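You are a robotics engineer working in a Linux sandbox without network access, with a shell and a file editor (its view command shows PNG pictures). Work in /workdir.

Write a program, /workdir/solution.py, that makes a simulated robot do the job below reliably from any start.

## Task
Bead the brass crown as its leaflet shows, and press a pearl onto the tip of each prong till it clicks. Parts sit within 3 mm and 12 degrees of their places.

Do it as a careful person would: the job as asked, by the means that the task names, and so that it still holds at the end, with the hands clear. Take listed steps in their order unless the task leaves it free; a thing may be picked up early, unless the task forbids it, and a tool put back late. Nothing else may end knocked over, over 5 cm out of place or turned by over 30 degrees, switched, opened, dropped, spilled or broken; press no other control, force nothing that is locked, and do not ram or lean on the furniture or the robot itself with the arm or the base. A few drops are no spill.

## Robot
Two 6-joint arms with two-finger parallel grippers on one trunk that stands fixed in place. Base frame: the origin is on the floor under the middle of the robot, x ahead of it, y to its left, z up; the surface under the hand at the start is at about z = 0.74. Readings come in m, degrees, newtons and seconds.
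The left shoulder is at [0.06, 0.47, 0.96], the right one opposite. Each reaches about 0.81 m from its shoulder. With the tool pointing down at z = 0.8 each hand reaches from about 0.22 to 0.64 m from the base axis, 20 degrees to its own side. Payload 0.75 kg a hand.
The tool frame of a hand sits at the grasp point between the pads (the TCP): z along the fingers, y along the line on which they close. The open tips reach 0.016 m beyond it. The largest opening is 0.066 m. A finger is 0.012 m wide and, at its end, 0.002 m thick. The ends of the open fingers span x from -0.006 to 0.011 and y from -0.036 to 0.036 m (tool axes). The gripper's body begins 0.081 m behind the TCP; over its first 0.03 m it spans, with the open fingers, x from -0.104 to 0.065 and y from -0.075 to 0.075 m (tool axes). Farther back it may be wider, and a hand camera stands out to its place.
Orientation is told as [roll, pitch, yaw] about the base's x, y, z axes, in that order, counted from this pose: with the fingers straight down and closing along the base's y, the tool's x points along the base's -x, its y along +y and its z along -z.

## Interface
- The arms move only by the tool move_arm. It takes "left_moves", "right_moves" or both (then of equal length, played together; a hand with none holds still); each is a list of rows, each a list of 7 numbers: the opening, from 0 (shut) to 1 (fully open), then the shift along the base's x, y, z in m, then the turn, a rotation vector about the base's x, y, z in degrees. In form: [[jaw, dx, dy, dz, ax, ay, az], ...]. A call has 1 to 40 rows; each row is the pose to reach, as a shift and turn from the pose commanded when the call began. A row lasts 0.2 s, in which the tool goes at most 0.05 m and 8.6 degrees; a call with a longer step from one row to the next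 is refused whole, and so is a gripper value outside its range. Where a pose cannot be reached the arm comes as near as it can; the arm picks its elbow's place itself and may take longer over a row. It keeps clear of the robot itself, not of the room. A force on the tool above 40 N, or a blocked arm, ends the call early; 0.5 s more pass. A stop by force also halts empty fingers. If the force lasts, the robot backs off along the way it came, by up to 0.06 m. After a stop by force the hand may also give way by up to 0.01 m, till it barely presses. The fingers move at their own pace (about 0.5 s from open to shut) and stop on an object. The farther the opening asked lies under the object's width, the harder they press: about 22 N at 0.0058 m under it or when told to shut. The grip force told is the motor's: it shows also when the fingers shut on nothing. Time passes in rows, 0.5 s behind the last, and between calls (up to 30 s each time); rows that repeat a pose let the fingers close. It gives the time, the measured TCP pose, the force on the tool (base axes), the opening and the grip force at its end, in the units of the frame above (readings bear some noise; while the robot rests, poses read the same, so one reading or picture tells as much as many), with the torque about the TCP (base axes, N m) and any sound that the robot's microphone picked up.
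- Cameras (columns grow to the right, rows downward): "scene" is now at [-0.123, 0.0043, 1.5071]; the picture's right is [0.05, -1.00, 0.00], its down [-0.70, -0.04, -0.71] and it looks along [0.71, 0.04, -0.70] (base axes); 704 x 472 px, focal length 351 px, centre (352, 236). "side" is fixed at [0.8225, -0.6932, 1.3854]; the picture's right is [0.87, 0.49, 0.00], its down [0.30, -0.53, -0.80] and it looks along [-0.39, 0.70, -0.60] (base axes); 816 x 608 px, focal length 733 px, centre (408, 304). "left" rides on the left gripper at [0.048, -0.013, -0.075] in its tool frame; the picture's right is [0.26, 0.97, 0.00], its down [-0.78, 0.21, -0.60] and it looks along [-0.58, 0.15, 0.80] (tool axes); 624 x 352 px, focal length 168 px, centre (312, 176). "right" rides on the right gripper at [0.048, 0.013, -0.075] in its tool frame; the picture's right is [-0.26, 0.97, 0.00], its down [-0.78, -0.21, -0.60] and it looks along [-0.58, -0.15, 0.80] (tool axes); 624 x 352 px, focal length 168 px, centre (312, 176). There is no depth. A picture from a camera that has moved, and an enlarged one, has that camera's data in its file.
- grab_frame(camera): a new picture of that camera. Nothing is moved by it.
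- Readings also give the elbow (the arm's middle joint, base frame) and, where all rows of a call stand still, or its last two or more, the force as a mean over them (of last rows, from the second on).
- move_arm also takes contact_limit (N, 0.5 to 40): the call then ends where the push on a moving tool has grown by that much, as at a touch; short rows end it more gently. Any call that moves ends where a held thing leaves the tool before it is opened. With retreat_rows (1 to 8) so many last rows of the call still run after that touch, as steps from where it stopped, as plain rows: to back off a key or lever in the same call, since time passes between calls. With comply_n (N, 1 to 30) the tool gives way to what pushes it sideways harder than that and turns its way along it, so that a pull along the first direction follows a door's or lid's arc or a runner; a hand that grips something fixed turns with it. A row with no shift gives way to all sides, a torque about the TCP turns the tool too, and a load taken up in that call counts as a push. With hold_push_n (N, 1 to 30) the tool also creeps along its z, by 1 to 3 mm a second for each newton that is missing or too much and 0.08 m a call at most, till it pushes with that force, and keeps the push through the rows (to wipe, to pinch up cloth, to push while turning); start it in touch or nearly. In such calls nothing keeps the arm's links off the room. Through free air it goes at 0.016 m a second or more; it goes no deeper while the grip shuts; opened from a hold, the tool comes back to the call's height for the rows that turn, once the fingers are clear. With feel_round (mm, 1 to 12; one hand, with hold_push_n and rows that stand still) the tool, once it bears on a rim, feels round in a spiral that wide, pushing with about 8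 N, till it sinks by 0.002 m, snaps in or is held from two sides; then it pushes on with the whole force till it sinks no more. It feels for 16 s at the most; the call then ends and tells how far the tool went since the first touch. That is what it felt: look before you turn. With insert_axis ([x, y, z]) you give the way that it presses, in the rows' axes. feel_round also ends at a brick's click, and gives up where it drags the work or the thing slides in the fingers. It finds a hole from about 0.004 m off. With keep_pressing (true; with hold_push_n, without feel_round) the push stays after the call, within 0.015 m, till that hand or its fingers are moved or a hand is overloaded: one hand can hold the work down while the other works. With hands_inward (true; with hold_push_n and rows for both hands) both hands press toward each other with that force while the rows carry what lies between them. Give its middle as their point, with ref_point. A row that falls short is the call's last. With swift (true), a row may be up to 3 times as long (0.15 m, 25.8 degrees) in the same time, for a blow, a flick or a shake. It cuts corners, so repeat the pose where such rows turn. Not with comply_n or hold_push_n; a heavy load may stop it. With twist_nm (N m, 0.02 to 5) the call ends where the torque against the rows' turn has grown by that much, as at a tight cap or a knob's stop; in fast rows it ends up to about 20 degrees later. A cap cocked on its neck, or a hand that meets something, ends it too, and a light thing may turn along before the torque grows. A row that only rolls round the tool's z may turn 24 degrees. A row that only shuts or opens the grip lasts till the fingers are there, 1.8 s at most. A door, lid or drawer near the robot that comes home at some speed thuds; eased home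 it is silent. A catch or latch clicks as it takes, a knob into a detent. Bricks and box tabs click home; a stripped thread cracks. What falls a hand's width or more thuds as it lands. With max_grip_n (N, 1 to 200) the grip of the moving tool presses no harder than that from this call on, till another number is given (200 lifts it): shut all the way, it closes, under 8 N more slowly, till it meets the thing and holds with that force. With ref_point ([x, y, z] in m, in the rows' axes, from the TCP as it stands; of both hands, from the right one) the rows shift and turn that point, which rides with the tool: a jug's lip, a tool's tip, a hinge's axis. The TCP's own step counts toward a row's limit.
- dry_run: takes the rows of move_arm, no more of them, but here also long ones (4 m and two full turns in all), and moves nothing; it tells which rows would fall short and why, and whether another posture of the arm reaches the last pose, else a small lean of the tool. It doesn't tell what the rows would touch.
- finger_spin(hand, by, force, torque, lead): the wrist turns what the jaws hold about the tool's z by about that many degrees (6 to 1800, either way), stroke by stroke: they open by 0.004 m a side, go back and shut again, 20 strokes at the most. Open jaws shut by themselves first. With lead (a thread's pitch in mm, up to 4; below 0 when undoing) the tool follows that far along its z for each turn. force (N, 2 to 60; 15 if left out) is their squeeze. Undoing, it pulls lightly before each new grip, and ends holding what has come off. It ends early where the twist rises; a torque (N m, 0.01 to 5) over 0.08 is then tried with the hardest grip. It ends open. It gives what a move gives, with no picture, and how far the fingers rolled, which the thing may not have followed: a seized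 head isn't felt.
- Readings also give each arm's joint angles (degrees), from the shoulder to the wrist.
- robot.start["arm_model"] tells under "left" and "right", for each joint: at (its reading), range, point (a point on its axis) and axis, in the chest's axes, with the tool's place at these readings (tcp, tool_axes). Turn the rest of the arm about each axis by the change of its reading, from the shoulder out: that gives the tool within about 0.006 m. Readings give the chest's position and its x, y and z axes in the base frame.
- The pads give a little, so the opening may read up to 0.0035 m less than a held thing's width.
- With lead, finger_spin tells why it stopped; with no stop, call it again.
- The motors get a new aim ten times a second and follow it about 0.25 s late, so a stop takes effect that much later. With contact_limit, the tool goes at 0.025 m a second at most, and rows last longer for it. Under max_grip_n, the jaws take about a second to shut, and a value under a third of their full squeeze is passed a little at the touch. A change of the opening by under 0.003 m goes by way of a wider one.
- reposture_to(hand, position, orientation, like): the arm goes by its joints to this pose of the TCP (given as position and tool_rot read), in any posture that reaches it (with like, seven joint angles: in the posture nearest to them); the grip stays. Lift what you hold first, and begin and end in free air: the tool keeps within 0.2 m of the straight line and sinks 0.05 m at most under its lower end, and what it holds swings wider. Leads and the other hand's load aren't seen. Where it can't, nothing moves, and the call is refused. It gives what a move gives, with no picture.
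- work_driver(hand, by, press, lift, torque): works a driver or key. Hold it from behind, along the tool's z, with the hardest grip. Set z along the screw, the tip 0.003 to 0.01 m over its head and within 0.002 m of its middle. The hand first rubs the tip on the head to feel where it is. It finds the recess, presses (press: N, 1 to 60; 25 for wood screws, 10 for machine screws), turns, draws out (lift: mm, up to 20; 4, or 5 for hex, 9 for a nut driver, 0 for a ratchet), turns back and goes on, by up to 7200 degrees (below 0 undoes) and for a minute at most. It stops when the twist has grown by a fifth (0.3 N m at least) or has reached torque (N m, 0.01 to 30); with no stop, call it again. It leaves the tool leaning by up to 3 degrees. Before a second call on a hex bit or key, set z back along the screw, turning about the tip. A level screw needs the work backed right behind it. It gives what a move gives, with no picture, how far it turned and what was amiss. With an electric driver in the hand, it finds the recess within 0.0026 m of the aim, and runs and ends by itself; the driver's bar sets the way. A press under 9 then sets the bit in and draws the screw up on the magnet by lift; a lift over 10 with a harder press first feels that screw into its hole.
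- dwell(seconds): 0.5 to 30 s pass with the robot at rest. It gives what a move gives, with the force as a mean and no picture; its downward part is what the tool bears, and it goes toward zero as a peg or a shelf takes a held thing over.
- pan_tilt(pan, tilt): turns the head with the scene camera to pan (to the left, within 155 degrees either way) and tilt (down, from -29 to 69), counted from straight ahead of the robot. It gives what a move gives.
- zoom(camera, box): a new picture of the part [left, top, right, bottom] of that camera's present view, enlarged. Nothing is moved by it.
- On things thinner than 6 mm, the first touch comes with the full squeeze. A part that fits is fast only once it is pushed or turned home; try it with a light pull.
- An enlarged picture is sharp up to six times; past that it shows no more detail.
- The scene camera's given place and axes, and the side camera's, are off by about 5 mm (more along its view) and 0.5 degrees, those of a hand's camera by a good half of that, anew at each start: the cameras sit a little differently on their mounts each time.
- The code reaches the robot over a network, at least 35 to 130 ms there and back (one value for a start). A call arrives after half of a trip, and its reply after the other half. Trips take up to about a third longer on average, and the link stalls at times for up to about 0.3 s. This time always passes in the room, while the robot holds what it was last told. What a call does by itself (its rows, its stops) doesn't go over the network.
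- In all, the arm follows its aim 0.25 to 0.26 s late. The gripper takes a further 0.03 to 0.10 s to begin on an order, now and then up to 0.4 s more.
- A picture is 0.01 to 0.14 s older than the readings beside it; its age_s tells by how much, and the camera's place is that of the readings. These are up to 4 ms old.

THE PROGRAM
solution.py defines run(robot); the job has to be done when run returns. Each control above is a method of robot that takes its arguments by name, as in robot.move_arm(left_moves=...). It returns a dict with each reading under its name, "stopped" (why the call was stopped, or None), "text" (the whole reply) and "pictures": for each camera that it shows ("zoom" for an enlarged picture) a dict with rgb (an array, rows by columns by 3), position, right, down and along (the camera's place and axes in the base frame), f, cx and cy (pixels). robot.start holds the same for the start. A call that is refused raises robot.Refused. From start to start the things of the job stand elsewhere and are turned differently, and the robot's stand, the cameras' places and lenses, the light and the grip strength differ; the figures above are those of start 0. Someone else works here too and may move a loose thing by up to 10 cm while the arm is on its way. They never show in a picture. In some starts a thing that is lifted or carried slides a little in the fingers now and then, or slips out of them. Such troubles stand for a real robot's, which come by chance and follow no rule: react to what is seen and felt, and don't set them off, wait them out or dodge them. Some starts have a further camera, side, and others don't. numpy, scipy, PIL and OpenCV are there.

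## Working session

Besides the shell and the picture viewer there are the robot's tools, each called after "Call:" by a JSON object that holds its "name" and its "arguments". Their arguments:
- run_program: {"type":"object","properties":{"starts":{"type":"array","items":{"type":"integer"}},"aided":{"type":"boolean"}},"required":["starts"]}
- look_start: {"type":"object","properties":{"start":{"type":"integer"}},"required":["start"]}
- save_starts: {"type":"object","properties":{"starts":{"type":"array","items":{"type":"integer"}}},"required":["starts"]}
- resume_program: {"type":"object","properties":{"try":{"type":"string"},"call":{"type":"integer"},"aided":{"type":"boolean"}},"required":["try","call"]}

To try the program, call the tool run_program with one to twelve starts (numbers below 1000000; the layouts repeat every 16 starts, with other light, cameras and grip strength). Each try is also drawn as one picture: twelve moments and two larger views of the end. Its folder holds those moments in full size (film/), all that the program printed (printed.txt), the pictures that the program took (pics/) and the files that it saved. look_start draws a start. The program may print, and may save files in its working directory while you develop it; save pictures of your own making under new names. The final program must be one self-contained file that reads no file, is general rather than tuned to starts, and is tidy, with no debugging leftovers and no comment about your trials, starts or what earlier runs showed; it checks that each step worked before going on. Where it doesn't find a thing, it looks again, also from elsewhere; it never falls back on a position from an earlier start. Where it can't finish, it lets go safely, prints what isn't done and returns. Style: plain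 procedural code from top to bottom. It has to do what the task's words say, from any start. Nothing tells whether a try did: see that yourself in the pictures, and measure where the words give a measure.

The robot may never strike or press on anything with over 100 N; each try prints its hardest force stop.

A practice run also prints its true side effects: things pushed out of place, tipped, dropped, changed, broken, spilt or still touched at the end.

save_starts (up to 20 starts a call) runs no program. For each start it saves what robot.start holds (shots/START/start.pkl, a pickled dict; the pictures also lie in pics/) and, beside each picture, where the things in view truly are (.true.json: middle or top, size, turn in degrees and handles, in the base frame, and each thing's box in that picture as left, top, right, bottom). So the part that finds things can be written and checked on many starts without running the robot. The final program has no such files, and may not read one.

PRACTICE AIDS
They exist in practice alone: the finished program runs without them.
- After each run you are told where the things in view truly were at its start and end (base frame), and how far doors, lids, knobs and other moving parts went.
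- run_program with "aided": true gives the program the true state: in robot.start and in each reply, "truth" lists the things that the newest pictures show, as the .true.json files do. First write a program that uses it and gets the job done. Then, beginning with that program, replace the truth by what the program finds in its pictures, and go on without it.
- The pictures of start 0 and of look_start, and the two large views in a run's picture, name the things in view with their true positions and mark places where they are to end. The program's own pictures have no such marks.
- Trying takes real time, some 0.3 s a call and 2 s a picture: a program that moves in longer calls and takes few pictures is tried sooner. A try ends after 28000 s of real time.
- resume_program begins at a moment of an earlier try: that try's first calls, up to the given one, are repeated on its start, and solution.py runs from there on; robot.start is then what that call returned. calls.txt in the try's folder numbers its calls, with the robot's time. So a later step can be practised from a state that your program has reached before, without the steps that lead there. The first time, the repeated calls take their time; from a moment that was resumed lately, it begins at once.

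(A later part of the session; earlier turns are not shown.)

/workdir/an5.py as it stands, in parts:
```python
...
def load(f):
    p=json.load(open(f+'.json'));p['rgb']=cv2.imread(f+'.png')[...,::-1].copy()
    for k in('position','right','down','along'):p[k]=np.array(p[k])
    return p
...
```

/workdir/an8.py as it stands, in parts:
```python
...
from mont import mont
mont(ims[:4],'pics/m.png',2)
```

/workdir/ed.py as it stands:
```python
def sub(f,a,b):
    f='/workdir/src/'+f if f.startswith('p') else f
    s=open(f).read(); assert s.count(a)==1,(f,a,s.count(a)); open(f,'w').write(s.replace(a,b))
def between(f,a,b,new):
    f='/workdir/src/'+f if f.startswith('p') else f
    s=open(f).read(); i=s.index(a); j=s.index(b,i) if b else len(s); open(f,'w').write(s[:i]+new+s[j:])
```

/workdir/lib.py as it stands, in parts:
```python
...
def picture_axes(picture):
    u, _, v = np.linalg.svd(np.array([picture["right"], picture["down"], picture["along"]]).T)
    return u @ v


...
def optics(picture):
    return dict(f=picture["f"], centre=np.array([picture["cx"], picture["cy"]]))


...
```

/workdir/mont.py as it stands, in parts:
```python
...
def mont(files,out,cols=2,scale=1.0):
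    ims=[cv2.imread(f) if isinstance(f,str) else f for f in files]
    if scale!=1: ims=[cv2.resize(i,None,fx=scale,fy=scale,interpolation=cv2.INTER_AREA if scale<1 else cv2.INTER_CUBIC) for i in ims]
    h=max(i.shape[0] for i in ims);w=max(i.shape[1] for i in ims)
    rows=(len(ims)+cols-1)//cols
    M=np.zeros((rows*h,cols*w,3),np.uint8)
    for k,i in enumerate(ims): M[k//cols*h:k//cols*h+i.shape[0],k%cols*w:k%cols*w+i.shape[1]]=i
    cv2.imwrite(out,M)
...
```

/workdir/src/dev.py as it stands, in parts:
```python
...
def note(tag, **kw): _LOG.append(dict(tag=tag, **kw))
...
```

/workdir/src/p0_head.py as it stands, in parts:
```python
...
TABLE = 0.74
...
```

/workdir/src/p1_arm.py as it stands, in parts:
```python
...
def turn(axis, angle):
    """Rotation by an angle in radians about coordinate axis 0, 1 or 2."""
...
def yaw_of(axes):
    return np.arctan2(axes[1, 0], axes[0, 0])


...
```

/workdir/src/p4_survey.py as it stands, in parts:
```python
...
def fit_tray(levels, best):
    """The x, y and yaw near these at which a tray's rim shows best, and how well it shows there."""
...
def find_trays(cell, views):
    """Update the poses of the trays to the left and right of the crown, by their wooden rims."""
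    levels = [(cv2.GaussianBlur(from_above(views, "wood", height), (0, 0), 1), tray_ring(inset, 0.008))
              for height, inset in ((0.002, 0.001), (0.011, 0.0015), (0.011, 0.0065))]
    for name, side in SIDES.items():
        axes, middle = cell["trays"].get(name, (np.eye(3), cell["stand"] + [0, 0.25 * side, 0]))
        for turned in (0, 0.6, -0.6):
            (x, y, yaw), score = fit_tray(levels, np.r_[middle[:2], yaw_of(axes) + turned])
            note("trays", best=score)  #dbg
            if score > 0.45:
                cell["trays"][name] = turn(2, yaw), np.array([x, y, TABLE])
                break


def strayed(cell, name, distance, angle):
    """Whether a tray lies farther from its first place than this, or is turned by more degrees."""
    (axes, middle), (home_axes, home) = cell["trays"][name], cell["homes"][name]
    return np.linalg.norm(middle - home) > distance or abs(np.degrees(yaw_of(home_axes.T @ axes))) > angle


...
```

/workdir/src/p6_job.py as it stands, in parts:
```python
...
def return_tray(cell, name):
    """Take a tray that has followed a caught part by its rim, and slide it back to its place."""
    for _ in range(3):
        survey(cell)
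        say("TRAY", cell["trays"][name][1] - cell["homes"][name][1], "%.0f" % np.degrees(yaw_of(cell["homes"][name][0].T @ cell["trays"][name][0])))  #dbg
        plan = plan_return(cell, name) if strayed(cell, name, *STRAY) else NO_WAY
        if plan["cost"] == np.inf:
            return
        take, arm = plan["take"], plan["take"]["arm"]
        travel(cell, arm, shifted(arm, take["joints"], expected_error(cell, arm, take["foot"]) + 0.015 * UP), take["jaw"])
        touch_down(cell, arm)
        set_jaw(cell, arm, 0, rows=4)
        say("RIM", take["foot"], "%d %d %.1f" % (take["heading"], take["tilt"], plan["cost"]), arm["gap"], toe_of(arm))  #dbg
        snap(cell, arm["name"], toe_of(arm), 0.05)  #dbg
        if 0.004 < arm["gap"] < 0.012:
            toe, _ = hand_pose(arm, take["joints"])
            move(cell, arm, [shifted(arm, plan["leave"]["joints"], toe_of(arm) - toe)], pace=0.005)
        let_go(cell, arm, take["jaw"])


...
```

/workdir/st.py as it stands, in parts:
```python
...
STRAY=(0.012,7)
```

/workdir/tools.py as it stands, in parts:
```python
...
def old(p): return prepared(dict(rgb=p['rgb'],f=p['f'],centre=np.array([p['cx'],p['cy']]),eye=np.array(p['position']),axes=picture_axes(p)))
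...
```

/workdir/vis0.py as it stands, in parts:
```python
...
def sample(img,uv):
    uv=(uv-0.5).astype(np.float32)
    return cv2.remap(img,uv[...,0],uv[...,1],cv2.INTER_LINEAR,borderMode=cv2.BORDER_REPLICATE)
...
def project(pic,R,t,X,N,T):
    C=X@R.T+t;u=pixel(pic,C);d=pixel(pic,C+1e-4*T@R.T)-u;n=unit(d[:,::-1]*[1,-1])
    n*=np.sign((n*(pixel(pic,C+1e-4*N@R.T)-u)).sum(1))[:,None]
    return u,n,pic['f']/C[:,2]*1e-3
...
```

```bash
cd /workdir && python3 - <<'E'
import pickle,glob
for d in sorted(glob.glob('runs/05[3-9]*')):
    try: L=pickle.load(open(d+'/log.pkl','rb'))
    except Exception as e: continue
    s=[float(e['best']) for e in L if e['tag']=='trays' and not hasattr(e['best'],'__len__')]
    if s: print(d[5:],len(s),'%.2f %.2f'%(min(s),max(s)),end=' | ')
E
cat build.py ed.py src/dev.py
```

```text
053_start48 2 0.84 0.87 | 053_start64 2 0.68 0.69 | 055_start0 10 0.80 0.88 | 055_start16 8 0.61 0.63 | 055_start21 12 0.77 0.83 | 055_start26 2 0.39 0.59 | 055_start42 4 0.89 0.89 | 055_start53 8 0.68 0.78 | 056_start10 4 0.76 0.87 | 056_start26 4 0.38 0.59 | 056_start37 6 0.82 0.87 | 056_start5 4 0.87 0.89 | 056_start58 4 0.71 0.75 | 056_start69 6 0.66 0.75 | 057_start82 18 0.80 0.85 | 057_start86 12 0.89 0.93 | 057_start87 14 0.72 0.76 | 057_start88 10 0.85 0.86 | 057_start91 12 0.67 0.69 | 057_start93 10 0.87 0.88 | 057_start94 10 0.67 0.72 | 057_start95 12 0.72 0.76 | 058_start10 14 0.84 0.87 | 058_start21 4 0.78 0.83 | 058_start42 4 0.88 0.90 | 058_start53 6 0.34 0.76 | 058_start69 4 0.66 0.75 | 058_start74 4 0.81 0.85 | 059_start0 18 0.33 0.84 | 059_start10 10 0.84 0.87 | 059_start16 30 0.60 0.64 | 059_start21 4 0.78 0.82 | 059_start26 8 0.25 0.60 | 059_start53 20 0.69 0.77 | import sys,glob
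# usage: build.py dev|final [extra body]
mode=sys.argv[1]
s=''.join(open(f).read() for f in sorted(glob.glob('/workdir/src/p*.py')))
if mode=='final':
    s=''.join(l for l in s.splitlines(True) if '#dbg' not in l)
    s=s.rstrip('\n')+'\n'
else:
    for f in sys.argv[2:]: s+='\n'+open(f).read()
    if mode=='dev': s+='\n'+open('/workdir/src/dev.py').read()
    else: s+='\ndef note(*a,**k): pass\ndef say(*a): pass\n'
open('/workdir/'+('lib.py' if mode=='lib' else 'solution.py'),'w').write(s)
def sub(f,a,b):
    f='/workdir/src/'+f if f.startswith('p') else f
    s=open(f).read(); assert s.count(a)==1,(f,a,s.count(a)); open(f,'w').write(s.replace(a,b))
def between(f,a,b,new):
    f='/workdir/src/'+f if f.startswith('p') else f
    s=open(f).read(); i=s.index(a); j=s.index(b,i) if b else len(s); open(f,'w').write(s[:i]+new+s[j:])
import pickle as _pk, time as _tm, traceback as _tb
_LOG = []
def note(tag, **kw): _LOG.append(dict(tag=tag, **kw))
_N = [0]
def say(*a):
    def f(x):
        if isinstance(x, np.ndarray): return '[' + ' '.join('%.1f' % (1000 * v) for v in x) + ']'
        if isinstance(x, (float, np.floating)): return '%.4f' % x
        return str(x)
    s = '%4d ' % _N[0] + ' '.join(map(f, a)); note('say', text=s)
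    with open('say.txt', 'a') as h: h.write(s + '\n')
    if a[0] in ('SETBACK', 'NOT SEEN', 'NO CLICK', 'NO SIGHT', 'REFUSED'): print(s)
class _W:
    def __init__(s, r): s._r = r; s.start = r.start; s.Refused = r.Refused; s.n = 0; s.truth = r.start.get('truth')
    def __getattr__(s, k):
        f = getattr(s._r, k)
        def g(**kw):
            t = _tm.time(); r = f(**kw); s.n += 1; _N[0] = s.n
            if r.get('truth') is not None: s.truth = r['truth']
            d = {a: b for a, b in r.items() if a != 'pictures'}
            d['pictures'] = {a: {x: y for x, y in b.items() if x != 'rgb'} for a, b in (r.get('pictures') or {}).items()}
            _LOG.append(dict(tag='call', n=s.n, name=k, kw=kw, r=d, wall=_tm.time() - t))
            return r
        return g
_run = run
def run(robot):
    np.set_printoptions(suppress=True, precision=4, linewidth=200)
    t = _tm.time()
    try: _run(_W(robot))
    except Exception: print(_tb.format_exc())
    finally: _pk.dump(_LOG, open('log.pkl', 'wb')); print('wall %.0f cpu %.0f' % (_tm.time() - t, _tm.process_time()))
```

```bash
cd /workdir && cat src/p2_vision.py src/p3_setup.py
```

```text
# ---------------------------------------------------------------- pictures

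def picture_axes(picture):
    u, _, v = np.linalg.svd(np.array([picture["right"], picture["down"], picture["along"]]).T)
    return u @ v


def camera(cell, name):
    """The calibrated pose and the lens of a camera as it stands now."""
    if name == "scene":
        return dict(cell["head"])
    arm = cell["arms"][name]
    point, axes, _ = chain(arm, arm["now"])
    return dict(arm["optics"], eye=point + axes @ arm["eye"], axes=axes @ arm["lens"])


def project(view, points):
    local = (points - view["eye"]) @ view["axes"]
    return view["f"] * local[..., :2] / np.maximum(local[..., 2:], 1e-3) + view["centre"]


def pixels_per_mm(view, points):
    return view["f"] / np.maximum((points - view["eye"]) @ view["axes"][:, 2], 1e-3) / 1000


def onto_level(view, pixels, height):
    """Where the rays through these pixels meet a level plane."""
    flat = (pixels - view["centre"]) / view["f"]
    rays = np.concatenate([flat, np.ones_like(flat[..., :1])], axis=-1) @ view["axes"].T
    return view["eye"] + rays * (height - view["eye"][2]) / np.minimum(rays[..., 2:], -1e-3)


def snap(cell, name, points, margin):
    """An enlarged picture that shows these points with a margin around them."""
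    whole = camera(cell, name)
    points = np.reshape(points, (-1, 3))
    pixels, pad = project(whole, points), 1000 * margin * pixels_per_mm(whole, points)[:, None]
    low, high, size = (pixels - pad).min(0), (pixels + pad).max(0), 2 * whole["centre"]
    span = size * np.clip(((high - low) / size).max(), 1 / 6, 1)
    low = np.clip((low + high - span) / 2, 0, size - span)
    reply = cell["robot"].zoom(camera=name, box=np.r_[low, low + span].tolist())
    take_readings(cell, reply)
    picture = reply["pictures"]["zoom"]
    view = dict(camera(cell, name), rgb=picture["rgb"], f=picture["f"],
                centre=np.array([picture["cx"], picture["cy"]]))
    note("snap", name=name, view=dict(view, rgb=None), truth=reply.get("truth"), arm=dict(cell["arms"].get(name, {})), n=cell["robot"].n)  #dbg
    return prepared(view)


def ramp(values, low, high):
    return np.clip((values - low) / (high - low), 0, 1)


def prepared(view):
    """Add a smoothed picture, and maps of how much each pixel looks like each colour."""
    smooth = cv2.GaussianBlur(view["rgb"].astype(np.float32), (0, 0), 0.7)
    hue, sat, val = cv2.split(cv2.cvtColor(smooth / 255, cv2.COLOR_RGB2HSV))

    def tint(middle, half, soft):
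        return ramp(-np.abs((hue - middle + 180) % 360 - 180), -half - soft, -half)

    view["smooth"] = smooth
    view["hidden"] = np.zeros(hue.shape, np.float32)
    view["maps"] = {
        "brass": np.maximum(tint(49, 13, 6) * ramp(sat + 0.25 * ramp(val, 0.9, 1), 0.27, 0.42),
                            tint(55, 15, 10) * ramp(val, 0.96, 0.99)),
        "red": tint(354, 14, 10) * ramp(sat, 0.2, 0.55),
        "green": tint(142, 26, 14) * ramp(sat, 0.2, 0.5),
        "blue": tint(222, 15, 12) * ramp(sat, 0.25, 0.62),
        "yellow": tint(52, 10, 8) * ramp(sat, 0.2, 0.55),
        "orange": tint(23, 8, 6) * ramp(sat, 0.55, 0.7),
        "purple": tint(277, 22, 8) * ramp(sat, 0.25, 0.4),
        "teal": tint(185, 14, 6) * ramp(sat, 0.36, 0.5),
        "wood": tint(29, 11, 6) * ramp(sat, 0.2, 0.32),
        "white": ramp(-sat, -0.36, -0.2) * ramp(val, 0.3, 0.45),
        "finger": ramp(-val, -0.55, -0.4) * ramp(-sat, -0.4, -0.25),
        "pearl": (smooth * np.float32([1, 1.05, 1.2])).min(2) / 25,
    }
    return view


def sample(image, pixels):
    pixels = (pixels - 0.5).astype(np.float32)
    return cv2.remap(image, pixels[..., 0], pixels[..., 1], cv2.INTER_LINEAR, borderMode=cv2.BORDER_REPLICATE)


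def in_sight(view, pixels):
    height, width = view["hidden"].shape
    inside = np.all((pixels > 3) & (pixels < [width - 3, height - 3]), axis=-1)
    return inside & (sample(view["hidden"], pixels[None])[0] < 0.1)


def hide(view, body):
    """Mark the pixels of a convex body, so that no other outline is sought there."""
    hull = cv2.convexHull(project(view, body).clip(-5000, 5000).astype(np.int32))
    cv2.fillConvexPoly(view["hidden"], hull, 1.0)
    cv2.polylines(view["hidden"], [hull], True, 1.0, 7)


# ---------------------------------------------------------------- models and their outlines

def silhouette(view, body, pose, count):
    """Points along the outline of a convex body, and their outward normals in the picture."""
    pixels = project(view, body @ pose[0].T + pose[1])
    ring = cv2.convexHull(pixels.astype(np.float32), returnPoints=False)[:, 0]
    ring = np.r_[ring, ring[0]]
    sides = np.diff(pixels[ring], axis=0)
    run = np.r_[0, np.cumsum(np.linalg.norm(sides, axis=1))]
    marks = (np.arange(count) + 0.5) / count * run[-1]
    points = np.column_stack([np.interp(marks, run, body[ring, k]) for k in range(3)])
    return points, unit(sides[np.searchsorted(run, marks) - 1][:, ::-1] * [1, -1])


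def part_body(kind):
    """Points on a part's surface, counted from the middle of its underside."""
    heights, radii = np.array(PROFILES[kind]) / 1000
    angles = np.radians(np.arange(0, 360, 10))
    return np.column_stack([np.outer(radii, np.cos(angles)).ravel(), np.outer(radii, np.sin(angles)).ravel(),
                            np.repeat(heights, len(angles))])


def part_height(kind):
    return PROFILES[kind][0][-1] / 1000


def part_radius(kind):
    return max(PROFILES[kind][1]) / 1000


def part_outline(view, pose, kind):
    points, normals = silhouette(view, part_body(kind), pose, 72)
    return points, normals, np.full(len(points), kind)


def finger_bodies(gap):
    return [(FINGER + [0, gap / 2, 0]) * [1, side, 1] for side in (1, -1)]


def finger_outline(view, pose, gap):
    points, normals = map(np.vstack, zip(*[silhouette(view, body, pose, 220) for body in finger_bodies(gap)]))
    near = points[:, 2] > -0.016
    return points[near], normals[near], np.full(near.sum(), "finger")


def crown_outline(view, pose, _=None):
    """Points on the edges of the crown's gems, band, cups and prongs."""
    eye = (view["eye"] - pose[1]) @ pose[0]
    pieces = []

    def add(points, outward, across, colour):
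        pieces.append((points, outward, np.cross(outward, across), np.full(len(points), colour)))

    circle = np.radians(np.arange(0, 360, 30))
    for gem in range(72):
        out = -np.array([np.cos(np.radians(5 * gem)), np.sin(np.radians(5 * gem)), 0])
        middle = 0.07586 * out - 0.01494 * UP
        sight = unit(eye - middle)
        if sight @ out > 0.35:
            side = unit(np.cross(sight, UP))
            rim = np.outer(np.cos(circle), side) + np.outer(np.sin(circle), np.cross(sight, side))
            foot = 0.985 * unit(rim - np.outer(rim @ out, out)) + 0.172 * out
            edge = np.where((rim @ out > 0.172)[:, None], rim, foot)
            add(middle + 0.00215 * edge, rim, sight, ("red", "white", "green", "white")[gem % 4])
    angles = np.radians(np.arange(0, 360, 2.5))
    out = np.c_[np.cos(angles), np.sin(angles), 0 * angles]
    out = out[np.abs(angles[:, None] - PRONG_ANGLES).min(1) > 0.13]
    facing = (unit((eye - RING * out)[:, :2]) * out[:, :2]).sum(1)
    add(0.07536 * out[facing > 0.3] - 0.0029 * UP, -out[facing > 0.3], UP, "brass")
    add(0.07623 * out[facing < -0.15] - 0.0029 * UP, out[facing < -0.15], UP, "brass")
    for cup, length in zip(CUPS, PRONG_LENGTHS):
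        sight = unit(eye - cup)
        side = unit(np.cross(sight, UP))
        shaft = cup + np.outer(np.arange(0.007, length - 0.002, 0.0017), UP)
        for sign in (1, -1):
            add(shaft + sign * 0.0012 * side, np.tile(sign * side, (len(shaft), 1)), sight, "brass")
        add(np.tile(cup + (length - 0.00015) * UP, (2, 1)), np.tile(UP, (2, 1)), sight, "brass")
        arc = np.radians([-70, -55, -40, 40, 55, 70])
        rim = np.outer(np.cos(arc), np.cross(side, UP)) + np.outer(np.sin(arc), side)
        add(cup + 0.00575 * rim, rim, UP, "brass")
    points, outward, along, colours = map(np.concatenate, zip(*pieces))

    def in_picture(direction):
        return np.subtract(*project(view, np.array([points + 1e-4 * direction, points]) @ pose[0].T + pose[1]))

    normals = unit(in_picture(along)[:, ::-1] * [1, -1])
    return points, normals * np.sign((normals * in_picture(outward)).sum(1))[:, None], colours


# ---------------------------------------------------------------- fitting models to pictures

def slide(view, outline, detail, pose, reach):
    """Slide a model across the picture to where most of its edges show. Gives pose and share."""
    points, normals, colours = outline(view, pose, detail)
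    points = points @ pose[0].T + pose[1]
    scale = np.median(pixels_per_mm(view, points))
    step = max(1, round(0.5 * scale))
    span = int(1000 * reach * scale / step)
    height, width = np.array(view["hidden"].shape) // step
    spots = (project(view, points) // step).astype(int) + span
    usable = np.all((spots >= 0) & (spots < [width + 2 * span, height + 2 * span]), axis=1)
    sectors = np.round(np.arctan2(normals[:, 1], normals[:, 0]) / np.radians(45)) % 8
    grid = np.dstack(np.meshgrid(np.arange(width), np.arange(height))) + 0.5

    def small(image):
        return cv2.resize(image[:height * step, :width * step], (width, height), interpolation=cv2.INTER_AREA)

    scores = np.zeros((2 * span + 1, 2 * span + 1), np.float32)
    for colour, sector in sorted(set(zip(colours[usable], sectors[usable]))):
        likeness = small(view["maps"][colour])
        across = max(1.2, 0.8 * scale / step) * turn(2, np.radians(45 * sector))[:2, 0]
        falls = np.clip(sample(likeness, grid - across) - sample(likeness, grid + across), 0, 1)
        falls = cv2.GaussianBlur(falls * (1 - small(view["hidden"])), (0, 0), 0.8)
        falls = np.pad(falls, 2 * span)
        for column, row in spots[usable & (colours == colour) & (sectors == sector)]:
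            scores += falls[row:row + 2 * span + 1, column:column + 2 * span + 1]
    off = np.linspace(-1, 1, 2 * span + 1)**2
    row, column = np.unravel_index((scores * (1 - 0.25 * (off + off[:, None]))).argmax(), scores.shape)
    shift = np.array([column - span, row - span, 0]) * step / scale / 1000
    return (pose[0], pose[1] + view["axes"] @ shift), scores[row, column] / len(points)


def find_edges(view, pixels, normals, colours, reach, scale):
    """Seek each outline point's edge along its normal. Gives the edges and which were found."""
    offsets = np.arange(-max(2, round(reach * scale)), max(2, round(reach * scale)) + 0.01, 0.5)

    def along(image, shift, chosen=slice(None)):
        return sample(image, pixels[chosen, None] + normals[chosen, None] * (offsets[:, None] + shift))

    contrast = np.linalg.norm(along(view["smooth"], 0.5) - along(view["smooth"], -0.5), axis=2)
    fall = np.zeros_like(contrast)
    for colour in set(colours):
        likeness, chosen = view["maps"][colour], colours == colour
        for depth in (max(2, 0.3 * scale), max(3, 0.7 * scale)):
            fall[chosen] += (along(likeness, -depth, chosen) - along(likeness, depth, chosen)) / 2
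    scores = contrast * ramp(fall, 0.15, 0.5) * np.exp(-0.5 * (offsets / (offsets[-1] + 1))**2)
    each = np.arange(len(pixels))
    window = np.clip(scores.argmax(1), 2, len(offsets) - 3)[:, None] + np.arange(-2, 3)
    peak = np.clip(window[each, contrast[each[:, None], window].argmax(1)], 1, len(offsets) - 2)
    before, top, after = (contrast[each, peak + k] for k in (-1, 0, 1))
    between = np.clip(0.5 * (before - after) / np.minimum(before - 2 * top + after, -1e-6), -1, 1)
    edges = pixels + normals * (offsets[peak] + 0.5 * between)[:, None]
    return edges, (scores.max(1) > 3) & (top >= before) & (top >= after) & in_sight(view, edges)


def fit(view, outline, detail, pose, free_turn, reaches=(2.5, 1.8, 1.2, 0.8, 0.6)):
    """Draw a model onto the edges next to it, seeking them within so many millimetres.

    free_turn (degrees) is about how far it may turn. Gives the pose, the number of outline
    points that lie on an edge, and the number that are in sight.
    """
    first = pose
    for reach in reaches:
        points, normals, colours = outline(view, pose, detail)
        placed = points @ pose[0].T + pose[1]
        pixels, scale = project(view, placed), np.median(pixels_per_mm(view, placed))
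        edges, found = find_edges(view, pixels, normals, colours, reach, scale)
        if found.sum() < 12:
            return pose, 0, len(points)
        middle = placed[found].mean(0)
        turned = spin_between(first[0], pose[0])

        def misfit(x):
            moved = (placed[found] - middle) @ spin(x[:3]).T + middle + x[3:]
            return np.r_[((project(view, moved) - edges[found]) * normals[found]).sum(1), 50 * x[3:]]

        x, noise = np.zeros(6), max(0.45, 0.2 * reach * scale)
        slopes = np.column_stack([misfit(d) - misfit(x) for d in 1e-6 * np.eye(6)]) / 1e-6
        hold = np.eye(3, 6) / np.radians(free_turn)
        for _ in range(6):
            errors = misfit(x)
            weights = 1 / np.sqrt(1 + (errors / noise)**2)
            x = x - np.linalg.lstsq(np.vstack([slopes * weights[:, None], hold]),
                                    np.r_[errors * weights, hold[:, :3] @ (x[:3] + turned)], rcond=None)[0]
        pose = spin(x[:3]) @ pose[0], spin(x[:3]) @ (pose[1] - middle) + middle + x[3:]
    good = np.abs(misfit(x)[:-3]) < max(1.0, 0.15 * scale)
    view["fit"] = dict(pixels=pixels, edges=edges[found], good=good, errors=misfit(x)[:-3])  #dbg
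    return pose, int(good.sum()), int(in_sight(view, pixels).sum())


def find_crown(view, pose, reach):
    """The crown's pose from a rough guess, trying other distances and turns, or None."""
    sight = unit(pose[1] - view["eye"])
    best, best_share = None, 0.45
    for depth, roll in itertools.product((0, -0.012, 0.012), (0, -2.5, 2.5)):
        guess = spin(np.radians(roll) * sight) @ pose[0], pose[1] + depth * sight
        guess, _ = slide(view, crown_outline, None, guess, reach)
        guess, good, seen = fit(view, crown_outline, None, guess, 3, (4, 3, 2.5, 1.8, 1.2, 0.8, 0.6))
        if good > max(80, best_share * seen):
            best, best_share = guess, good / seen
        if best_share > 0.66:
            break
    note("crownfit", pose=best, share=best_share, seen=seen)  #dbg
    return best


def fit_part(view, kind, pose, reaches=(1.5, 0.6, 0.25), sizes=range(-8, 9)):
    """Shift and size a part's outline till it runs along an edge all round, however faint.

    Gives the pose and the share of the visible outline that lies on an edge.
    """
    body, shades = part_body(kind), np.log(view["smooth"] + 30)
    for reach in reaches:
        points, normals = silhouette(view, body, pose, 120)
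        points = points @ pose[0].T + pose[1]
        pixels, scale = project(view, points), pixels_per_mm(view, points).mean()
        step = max(reach * scale / 8, 0.1)
        offsets = step * np.arange(-40, 41)
        rays = pixels[:, None] + normals[:, None] * offsets[:, None]

        def change(width):
            return np.linalg.norm(sample(shades, rays + normals[:, None] * width / 2)
                                  - sample(shades, rays - normals[:, None] * width / 2), axis=2)

        slope = change(max(1.0, step))
        around = np.mean([np.roll(slope, round(k / step), 1) for k in (-2.5, -1.5, 1.5, 2.5)], axis=0)
        scores = np.clip((slope - 0.6 * around) / (slope + 0.03), 0, 1) * ramp(slope, 0, 0.06)
        if kind != "pearl":
            scores *= 1 - 0.7 * sample(view["maps"][kind], rays + normals[:, None] * max(2.5, 0.3 * scale))
        seen = in_sight(view, pixels)
        if seen.sum() < 30:
            return pose, 0
        moves = np.array(list(itertools.product(range(-8, 9), range(-8, 9), sizes)))
        picks = np.rint(moves @ np.c_[normals, np.ones(120)][seen].T).astype(int) + 40
        totals = scores[np.flatnonzero(seen), picks].mean(1)
        weights = np.clip(totals - 0.97 * totals.max(), 0, None) + 1e-9 * (totals == totals.max())
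        right, down, growth = step * weights @ moves / weights.sum()
        middle = points.mean(0)
        spot = project(view, middle) + [right, down]
        depth = (middle - view["eye"]) @ view["axes"][:, 2]
        depth /= 1 + growth / ((pixels - pixels.mean(0)) * normals).sum(1).mean()
        goal = view["eye"] + depth * view["axes"] @ np.r_[(spot - view["centre"]) / view["f"], 1]
        pose = pose[0], pose[1] + goal - middle
    view["scores"] = scores  #dbg
    return pose, totals.max()


def lean_of(view, kind, foot, axis):
    """By how many degrees a bead is turned from upright about a level axis, going by its hole."""
    half, angles = UP * part_height(kind) / 2, np.radians(np.arange(0, 360, 20))
    circle = np.c_[np.cos(angles), np.sin(angles), 0 * angles]
    rings = np.array([half - 0.0009 * UP + radius * circle for radius in (0.0005, 0.0012, 0.0028, 0.0034)])
    leans, contrasts = np.arange(-40, 41, 2), []
    for lean in leans:
        pixels = project(view, foot + half + rings @ spin(np.radians(lean) * axis).T)
        shades = np.log(sample(view["smooth"], pixels).mean(2) + 10)
        contrasts.append(np.percentile(shades[2:], 30) - shades[:2].mean())
    note("lean", contrasts=contrasts)  #dbg
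    return leans[np.argmax(contrasts)] if max(contrasts) > 0.1 else 0


# ---------------------------------------------------------------- getting ready

def optics(picture):
    return dict(f=picture["f"], centre=np.array([picture["cx"], picture["cy"]]))


def new_arm(start, name):
    point, axes = read_pose(start, name)
    picture = start["pictures"][name]
    return dict(name=name, side=SIDES[name], jaw=1.0, errors=[], toe=TOE, twist=np.eye(3), optics=optics(picture),
                eye=axes.T @ (picture["position"] - point), lens=axes.T @ picture_axes(picture))


def rest_posture(arm):
    return posture(arm, np.array([0.3, 0.47 * arm["side"], 0.95]), leaning(0, 5))


def aim_head(cell, tilt):
    cell["robot"].pan_tilt(pan=0, tilt=tilt)
    picture = cell["robot"].grab_frame(camera="scene")["pictures"]["scene"]
    cell["head"] = dict(optics(picture), eye=np.array(picture["position"]), axes=picture_axes(picture))


def calibrate_fingers(cell, arm, tilt):
    """Find where the fingertips truly are in the hand's own picture."""
    anchor(cell, arm, posture(arm, np.array([0.33, 0.3 * arm["side"], 0.93]), leaning(-25 * arm["side"], tilt)))
    toe, axes = hand_pose(arm, arm["now"])
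    view = snap(cell, arm["name"], [toe + side * 0.034 * axes[:, 1] for side in (1, -1)], 0.016)
    point, tool, _ = chain(arm, arm["now"])
    pose, _ = slide(view, finger_outline, arm["gap"], (tool @ arm["twist"], point + tool @ arm["toe"]), 0.012)
    pose, good, seen = fit(view, finger_outline, arm["gap"], pose, 0.2, (4, 2.5, 1.5, 1, 0.6, 0.4))
    say("fingers", arm["name"], good, seen, tool.T @ (pose[1] - point) - TOE)  #dbg
    if good < max(50, 0.5 * seen):
        return False
    arm["toe"], arm["twist"] = tool.T @ (pose[1] - point), tool.T @ pose[0]
    return True


def hide_hand(view, arm):
    toe, axes = hand_pose(arm, arm["now"])
    for body in finger_bodies(arm["gap"]):
        hide(view, body @ axes.T + toe)


def calibrate_head(cell, tilt):
    """Find the crown, and correct the head camera so that it sees it level and at its height."""
    aim_head(cell, tilt)
    ahead = np.array([0.57, 0, TABLE + CUP_HEIGHT])
    seen = find_crown(snap(cell, "scene", ahead, 0.19), (np.eye(3), ahead), 0.15)
    if seen is not None:
        seen = find_crown(snap(cell, "scene", seen[1], 0.09), seen, 0.01)
    if seen is None:
        return False
    head = cell["head"]
    level = spin(0.6 * np.cross(seen[0][:, 2], UP))
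    middle = head["eye"] + level @ (seen[1] - head["eye"])
    sight = unit(middle - head["eye"])
    shift = (sight + UP * sight[2]) * (ahead[2] - middle[2]) / (2 * sight[2])
    head.update(axes=level @ head["axes"], eye=head["eye"] + shift)
    cell["crown"] = turn(2, yaw_of(seen[0])), middle + shift
    cell["stand"] = middle + shift
    return True


def calibrate_hand(cell, arm, tilt):
    """Look at the crown, and correct the hand so that it sees it where the head does."""
    axes, middle = cell["crown"]
    toe = middle - 0.09 * unit((middle - shoulder(arm)) * [1, 1, 0]) + 0.085 * UP
    travel(cell, arm, posture(arm, toe, leaning(bearing(arm, toe), tilt)))
    view = snap(cell, arm["name"], middle + CUPS @ axes.T, 0.04)
    hide_hand(view, arm)
    seen = find_crown(view, cell["crown"], 0.03)
    if seen is None:
        return False
    point, tool, _ = chain(arm, arm["now"])
    for place, turned in (("toe", "twist"), ("eye", "lens")):
        moved = middle + axes @ seen[0].T @ (point + tool @ arm[place] - seen[1])
        arm[place], arm[turned] = tool.T @ (moved - point), tool.T @ axes @ seen[0].T @ tool @ arm[turned]
    return True
```

```bash
cd /workdir && cp -r src src_v6 && python3 - <<'E'
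from ed import *
between('p4_survey.py','        for turned in (0, 0.6, -0.6):','\n\ndef strayed','''        fits = [fit_tray(levels, np.r_[middle[:2], yaw_of(axes) + turned]) for turned in (0, 0.6, -0.6, 1.2, -1.2)]
        (x, y, yaw), score = max(fits, key=lambda fitted: fitted[1])
        note("trays", best=score)  #dbg
        if score > 0.45:
            cell["trays"][name] = turn(2, yaw), np.array([x, y, TABLE])
''')
sub('p6_job.py','strayed(cell, name, *STRAY)','strayed(cell, name, 0.018, 9)')
E
python3 build.py lib; ls shots | tr '\n' ' '; ls shots/1 shots/1/pics 2>/dev/null; ls runs/*/pics 2>/dev/null | wc -l; du -sh runs shots; df -h . | tail -1
```

```text
0 1 10 11 12 13 14 15 2 3 4 5 6 7 8 9 shots/1:
pics
start.pkl

shots/1/pics:
000_left.json
000_left.png
000_left.true.json
000_right.json
000_right.png
000_right.true.json
000_scene.json
000_scene.png
000_scene.true.json
000_side.json
000_side.png
000_side.true.json
1
798M	runs
85M	shots
/dev/vda        252G  2.5G   79G   3% /
```

Call:
{"name": "save_starts", "arguments": {"starts": [26,200,201,202,203,204,205,206,207,208,209,210,211,212,213,214,215,216,217,218]}}

```text
shots/26: start.pkl, pics/000_scene.true.json, pics/000_right.true.json, pics/000_left.true.json, pics/000_side.true.json
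shots/200: start.pkl, pics/000_scene.true.json, pics/000_right.true.json, pics/000_left.true.json, pics/000_side.true.json
shots/201: start.pkl, pics/000_scene.true.json, pics/000_right.true.json, pics/000_left.true.json, pics/000_side.true.json
shots/202: start.pkl, pics/000_scene.true.json, pics/000_right.true.json, pics/000_left.true.json, pics/000_side.true.json
shots/203: start.pkl, pics/000_scene.true.json, pics/000_right.true.json, pics/000_left.true.json, pics/000_side.true.json
shots/204: start.pkl, pics/000_scene.true.json, pics/000_right.true.json, pics/000_left.true.json, pics/000_side.true.json
shots/205: start.pkl, pics/000_scene.true.json, pics/000_right.true.json, pics/000_left.true.json, pics/000_side.true.json
shots/206: start.pkl, pics/000_scene.true.json, pics/000_right.true.json, pics/000_left.true.json, pics/000_side.true.json
shots/207: start.pkl, pics/000_scene.true.json, pics/000_right.true.json, pics/000_left.true.json, pics/000_side.true.json
shots/208: start.pkl, pics/000_scene.true.json, pics/000_right.true.json, pics/000_left.true.json, pics/000_side.true.json
shots/209: start.pkl, pics/000_scene.true.json, pics/000_right.true.json, pics/000_left.true.json, pics/000_side.true.json
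shots/210: start.pkl, pics/000_scene.true.json, pics/000_right.true.json, pics/000_left.true.json, pics/000_side.true.json
shots/211: start.pkl, pics/000_scene.true.json, pics/000_right.true.json, pics/000_left.true.json, pics/000_side.true.json
shots/212: start.pkl, pics/000_scene.true.json, pics/000_right.true.json, pics/000_left.true.json, pics/000_side.true.json
shots/213: start.pkl, pics/000_scene.true.json, pics/000_right.true.json, pics/000_left.true.json, pics/000_side.true.json
shots/214: start.pkl, pics/000_scene.true.json, pics/000_right.true.json, pics/000_left.true.json, pics/000_side.true.json
shots/215: start.pkl, pics/000_scene.true.json, pics/000_right.true.json, pics/000_left.true.json, pics/000_side.true.json
shots/216: start.pkl, pics/000_scene.true.json, pics/000_right.true.json, pics/000_left.true.json, pics/000_side.true.json
shots/217: start.pkl, pics/000_scene.true.json, pics/000_right.true.json, pics/000_left.true.json, pics/000_side.true.json
shots/218: start.pkl, pics/000_scene.true.json, pics/000_right.true.json, pics/000_left.true.json, pics/000_side.true.json
```

```bash
cd /workdir && cat mont.py; python3 - <<'E'
from tools import *
ims=[]
for s in [26]+list(range(200,219)):
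    st=pickle.load(open(f'shots/{s}/start.pkl','rb')); v=old(st['pictures']['scene'])
    c=project(v,np.array([0.55,0,0.75])).astype(int)
    im=v['rgb'][max(0,c[1]-60):c[1]+60,max(0,c[0]-160):c[0]+160,::-1].copy()
    im=cv2.resize(im,(400,150)); cv2.putText(im,str(s),(3,14),0,0.5,(0,0,255),2); ims.append(im)
cv2.imwrite('pics/m.png',np.vstack([np.hstack(ims[i:i+4]) for i in range(0,20,4)]))
E
```

```text
import sys,cv2,numpy as np
def mont(files,out,cols=2,scale=1.0):
    ims=[cv2.imread(f) if isinstance(f,str) else f for f in files]
    if scale!=1: ims=[cv2.resize(i,None,fx=scale,fy=scale,interpolation=cv2.INTER_AREA if scale<1 else cv2.INTER_CUBIC) for i in ims]
    h=max(i.shape[0] for i in ims);w=max(i.shape[1] for i in ims)
    rows=(len(ims)+cols-1)//cols
    M=np.zeros((rows*h,cols*w,3),np.uint8)
    for k,i in enumerate(ims): M[k//cols*h:k//cols*h+i.shape[0],k%cols*w:k%cols*w+i.shape[1]]=i
    cv2.imwrite(out,M)
if __name__=='__main__':
    mont(sys.argv[4:],sys.argv[1],int(sys.argv[2]),float(sys.argv[3]))
```

View /workdir/pics/m.png

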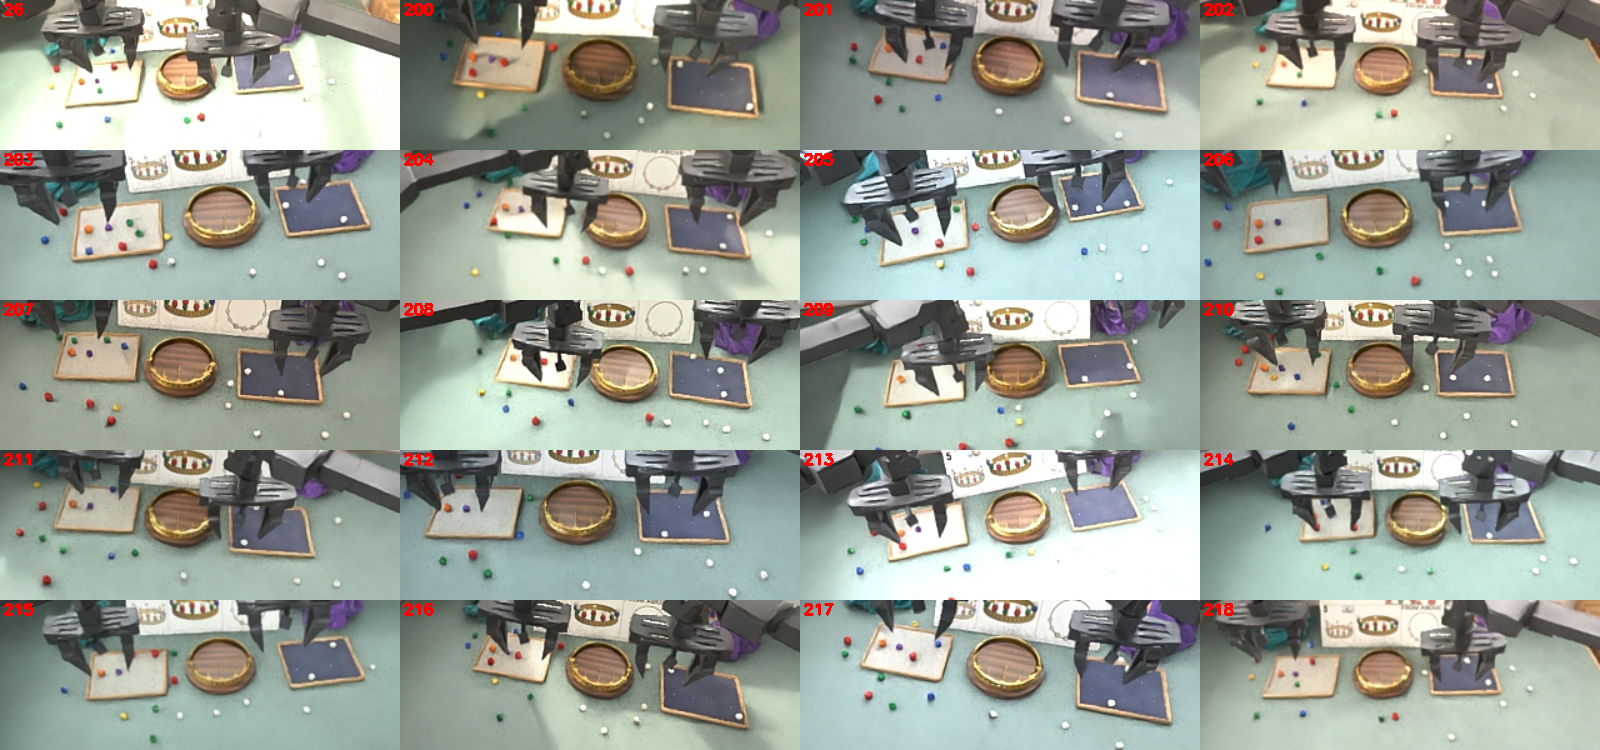

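```bash
cd /workdir && ls -d runs/*start26 ; for d in runs/*_start26; do echo $d; grep -h "survey\|search" $d/say.txt | cut -c1-170 | head -4; done; grep -l search runs/*/say.txt | tr '\n' ' '; python3 - <<'E'
from tools import *
ims=[]
for s in [26,213]:
    st=pickle.load(open(f'shots/{s}/start.pkl','rb'))
    for c in ('scene','right','left'): ims.append(cv2.resize(st['pictures'][c]['rgb'][...,::-1],(624,400)))
mont(ims,'pics/m.png',3)
E
```

```text
runs/034_start26
runs/055_start26
runs/056_start26
runs/059_start26
runs/034_start26
  13 survey pe83 pe81 pe76 pe73 bl67 bl65 gr64 re63 pu63 re63 gr62 re61 gr60 ye53 or50
runs/055_start26
  13 survey pe83 pe82 pe72 pu70 pe69 re68 bl67 gr64 re62 re60 bl60 gr56 gr56 or52 ye50 pe25
runs/056_start26
  13 survey pe84 pe83 pe75 pe71 bl69 gr66 re66 bl64 pu63 gr61 re60 gr60 re59 ye54 or49 pe27 pe26
  46 survey pe84 pe83 pe75 pe72 bl69 bl63 gr63 gr62 re62 pu61 gr60 re59 re59 ye53 or51
runs/059_start26
  13 survey pe84 pe83 pe74 pe73 bl68 pu68 bl61 gr61 re60 re59 re59 gr58 gr54 or52 ye49 pe26
 123 survey pe84 pe83 pe74 pe73 bl69 pu66 gr66 re64 gr62 re61 bl61 re60 or56 gr55 ye47 pe44
runs/057_start82/say.txt 
```

View /workdir/pics/m.png

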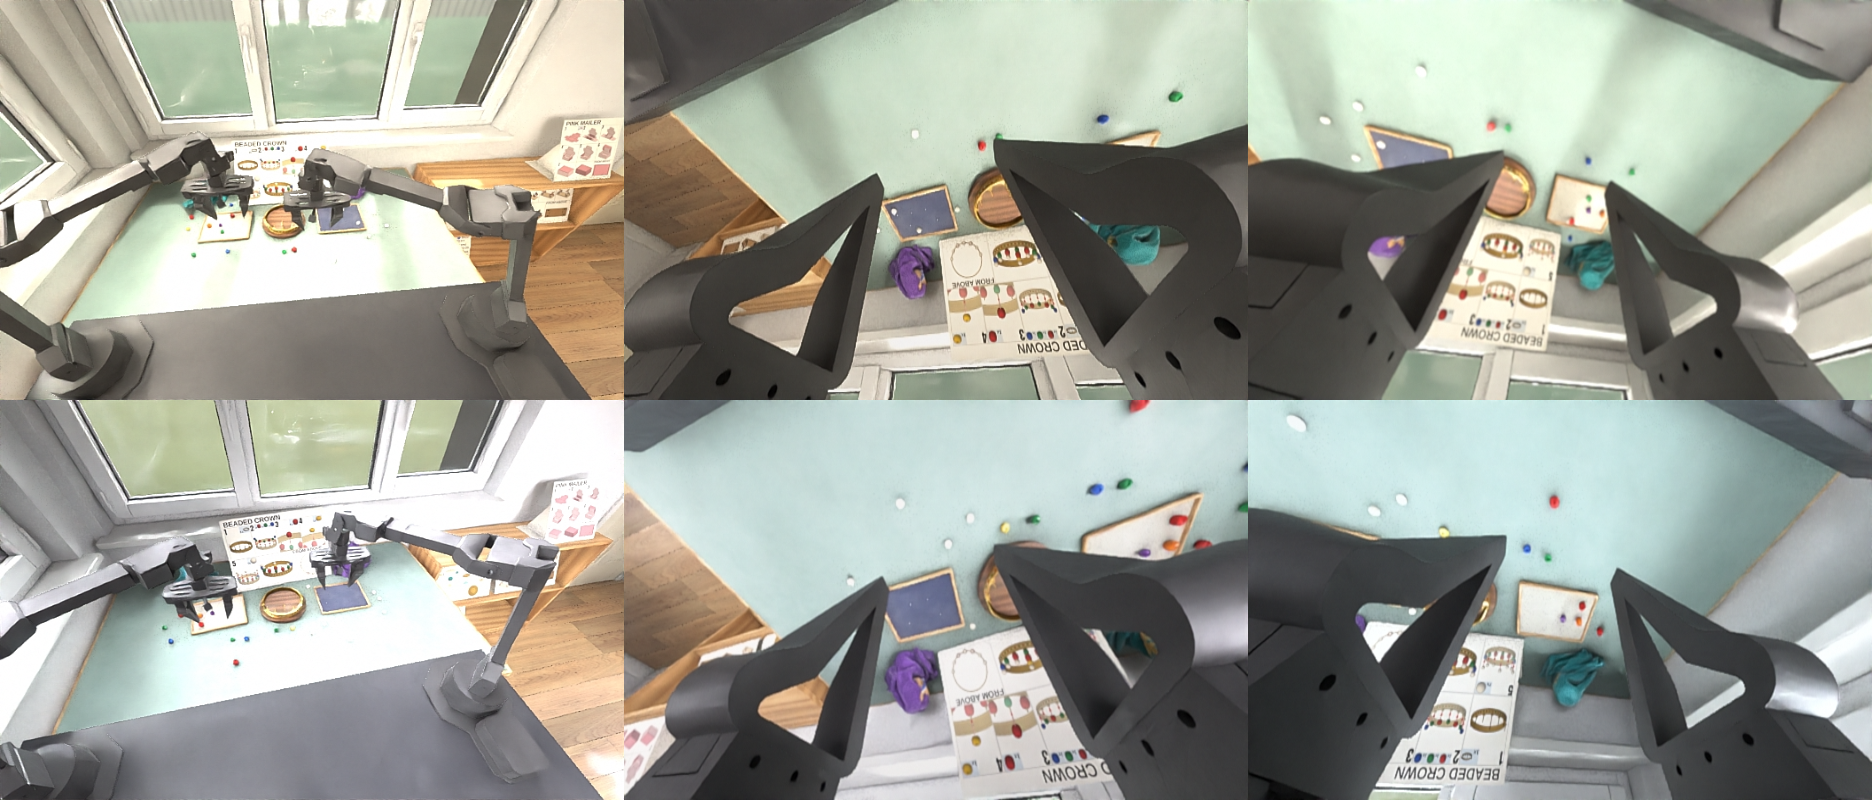

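```bash
cd /workdir && cat > expT.py <<'E'
def run(robot):
    for pan, tilt in ((0,48),(0,35),(0,25),(0,18),(0,69),(25,30),(-30,30)):
        robot.pan_tilt(pan=pan, tilt=tilt)
        p = robot.grab_frame(camera="scene")["pictures"]["scene"]
        v = dict(optics(p), eye=np.array(p["position"]), axes=picture_axes(p))
        px = project(v, np.array([[0.35,0.45,0.74],[0.35,0.2,0.74],[0.3,-0.2,0.74],[0.55,0,0.764]]))
        print(pan, tilt, p["rgb"].mean().round(), sample(cv2.blur(p["rgb"],(5,5)), px[None])[0].tolist())
E
python3 build.py dev expT.py
```

```text
(no output)
```

Call:
{"name": "run_program", "arguments": {"starts": [26], "aided": true}}

```text
start 26: the program ran to its end; ended at 10 s after 14 calls; force stops 0; side effects: none; picture: runs/061_start26/film.png
truly, at the start (base frame, m): blue crown bead middle [0.701, 0.291, 0.747], turned 83.0 degrees; green crown bead middle [0.53, 0.299, 0.753], turned 48.0 degrees; red crown bead middle [0.415, 0.012, 0.749], turned -14.0 degrees; green crown bead middle [0.429, 0.387, 0.747], turned 77.0 degrees; red crown bead middle [0.619, 0.272, 0.756], turned -94.0 degrees; yellow crown bead middle [0.567, 0.447, 0.745], turned 105.0 degrees; red crown bead middle [0.635, 0.449, 0.749], turned -78.0 degrees; green crown bead middle [0.41, 0.051, 0.747], turned 117.0 degrees; blue crown bead middle [0.433, 0.263, 0.747], turned -119.0 degrees; pearl middle [0.572, -0.076, 0.747], turned -66.0 degrees; pearl middle [0.352, -0.129, 0.747], turned 24.0 degrees; pearl middle [0.503, -0.376, 0.747], turned -73.0 degrees; pearl middle [0.583, -0.346, 0.747], turned -137.0 degrees; pearl middle [0.614, -0.211, 0.753], turned -114.0 degrees; pearl middle [0.452, -0.285, 0.747], turned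 -67.0 degrees; pearl middle [0.525, -0.259, 0.753], turned 11.0 degrees
truly, at the end (base frame, m): blue crown bead middle [0.701, 0.291, 0.747], turned 83.0 degrees; green crown bead middle [0.53, 0.299, 0.753], turned 48.0 degrees; red crown bead middle [0.415, 0.012, 0.749], turned -14.0 degrees; green crown bead middle [0.429, 0.387, 0.747], turned 77.0 degrees; red crown bead middle [0.619, 0.272, 0.756], turned -94.0 degrees; yellow crown bead middle [0.567, 0.447, 0.745], turned 105.0 degrees; red crown bead middle [0.635, 0.449, 0.749], turned -78.0 degrees; green crown bead middle [0.41, 0.051, 0.747], turned 117.0 degrees; blue crown bead middle [0.433, 0.263, 0.747], turned -119.0 degrees; pearl middle [0.572, -0.076, 0.747], turned -66.0 degrees; pearl middle [0.352, -0.129, 0.747], turned 24.0 degrees; pearl middle [0.503, -0.376, 0.747], turned -73.0 degrees; pearl middle [0.583, -0.346, 0.747], turned -137.0 degrees; pearl middle [0.614, -0.211, 0.753], turned -114.0 degrees; pearl middle [0.452, -0.285, 0.747], turned -67.0 degrees; pearl middle [0.525, -0.259, 0.753], turned 11.0 degrees
0 48 169.0 [[255, 255, 253], [255, 255, 255], [255, 255, 255], [228, 185, 141]]
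0 35 184.0 [[255, 255, 255], [255, 255, 255], [255, 255, 255], [188, 157, 128]]
0 25 192.0 [[255, 255, 254], [255, 255, 255], [255, 255, 255], [171, 150, 123]]
0 18 185.0 [[253, 255, 247], [255, 255, 250], [255, 254, 255], [152, 130, 107]]
0 69 159.0 [[255, 255, 250], [255, 255, 255], [254, 255, 254], [250, 204, 159]]
25 30 184.0 [[249, 255, 238], [254, 255, 246], [255, 255, 247], [249, 197, 154]]
-30 30 183.0 [[229, 247, 219], [255, 255, 255], [254, 255, 255], [85, 78, 68]]
wall 16 cpu 0
```

Call:
{"name": "save_starts", "arguments": {"starts": [219,220,221,222,223,224,225,226,227,228,229,230,231,232,233,234,235,236,237,238]}}

```text
shots/219: start.pkl, pics/000_scene.true.json, pics/000_right.true.json, pics/000_left.true.json, pics/000_side.true.json
shots/220: start.pkl, pics/000_scene.true.json, pics/000_right.true.json, pics/000_left.true.json, pics/000_side.true.json
shots/221: start.pkl, pics/000_scene.true.json, pics/000_right.true.json, pics/000_left.true.json, pics/000_side.true.json
shots/222: start.pkl, pics/000_scene.true.json, pics/000_right.true.json, pics/000_left.true.json, pics/000_side.true.json
shots/223: start.pkl, pics/000_scene.true.json, pics/000_right.true.json, pics/000_left.true.json, pics/000_side.true.json
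shots/224: start.pkl, pics/000_scene.true.json, pics/000_right.true.json, pics/000_left.true.json, pics/000_side.true.json
shots/225: start.pkl, pics/000_scene.true.json, pics/000_right.true.json, pics/000_left.true.json, pics/000_side.true.json
shots/226: start.pkl, pics/000_scene.true.json, pics/000_right.true.json, pics/000_left.true.json, pics/000_side.true.json
shots/227: start.pkl, pics/000_scene.true.json, pics/000_right.true.json, pics/000_left.true.json, pics/000_side.true.json
shots/228: start.pkl, pics/000_scene.true.json, pics/000_right.true.json, pics/000_left.true.json, pics/000_side.true.json
shots/229: start.pkl, pics/000_scene.true.json, pics/000_right.true.json, pics/000_left.true.json, pics/000_side.true.json
shots/230: start.pkl, pics/000_scene.true.json, pics/000_right.true.json, pics/000_left.true.json, pics/000_side.true.json
shots/231: start.pkl, pics/000_scene.true.json, pics/000_right.true.json, pics/000_left.true.json, pics/000_side.true.json
shots/232: start.pkl, pics/000_scene.true.json, pics/000_right.true.json, pics/000_left.true.json, pics/000_side.true.json
shots/233: start.pkl, pics/000_scene.true.json, pics/000_right.true.json, pics/000_left.true.json, pics/000_side.true.json
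shots/234: start.pkl, pics/000_scene.true.json, pics/000_right.true.json, pics/000_left.true.json, pics/000_side.true.json
shots/235: start.pkl, pics/000_scene.true.json, pics/000_right.true.json, pics/000_left.true.json, pics/000_side.true.json
shots/236: start.pkl, pics/000_scene.true.json, pics/000_right.true.json, pics/000_left.true.json, pics/000_side.true.json
shots/237: start.pkl, pics/000_scene.true.json, pics/000_right.true.json, pics/000_left.true.json, pics/000_side.true.json
shots/238: start.pkl, pics/000_scene.true.json, pics/000_right.true.json, pics/000_left.true.json, pics/000_side.true.json
```

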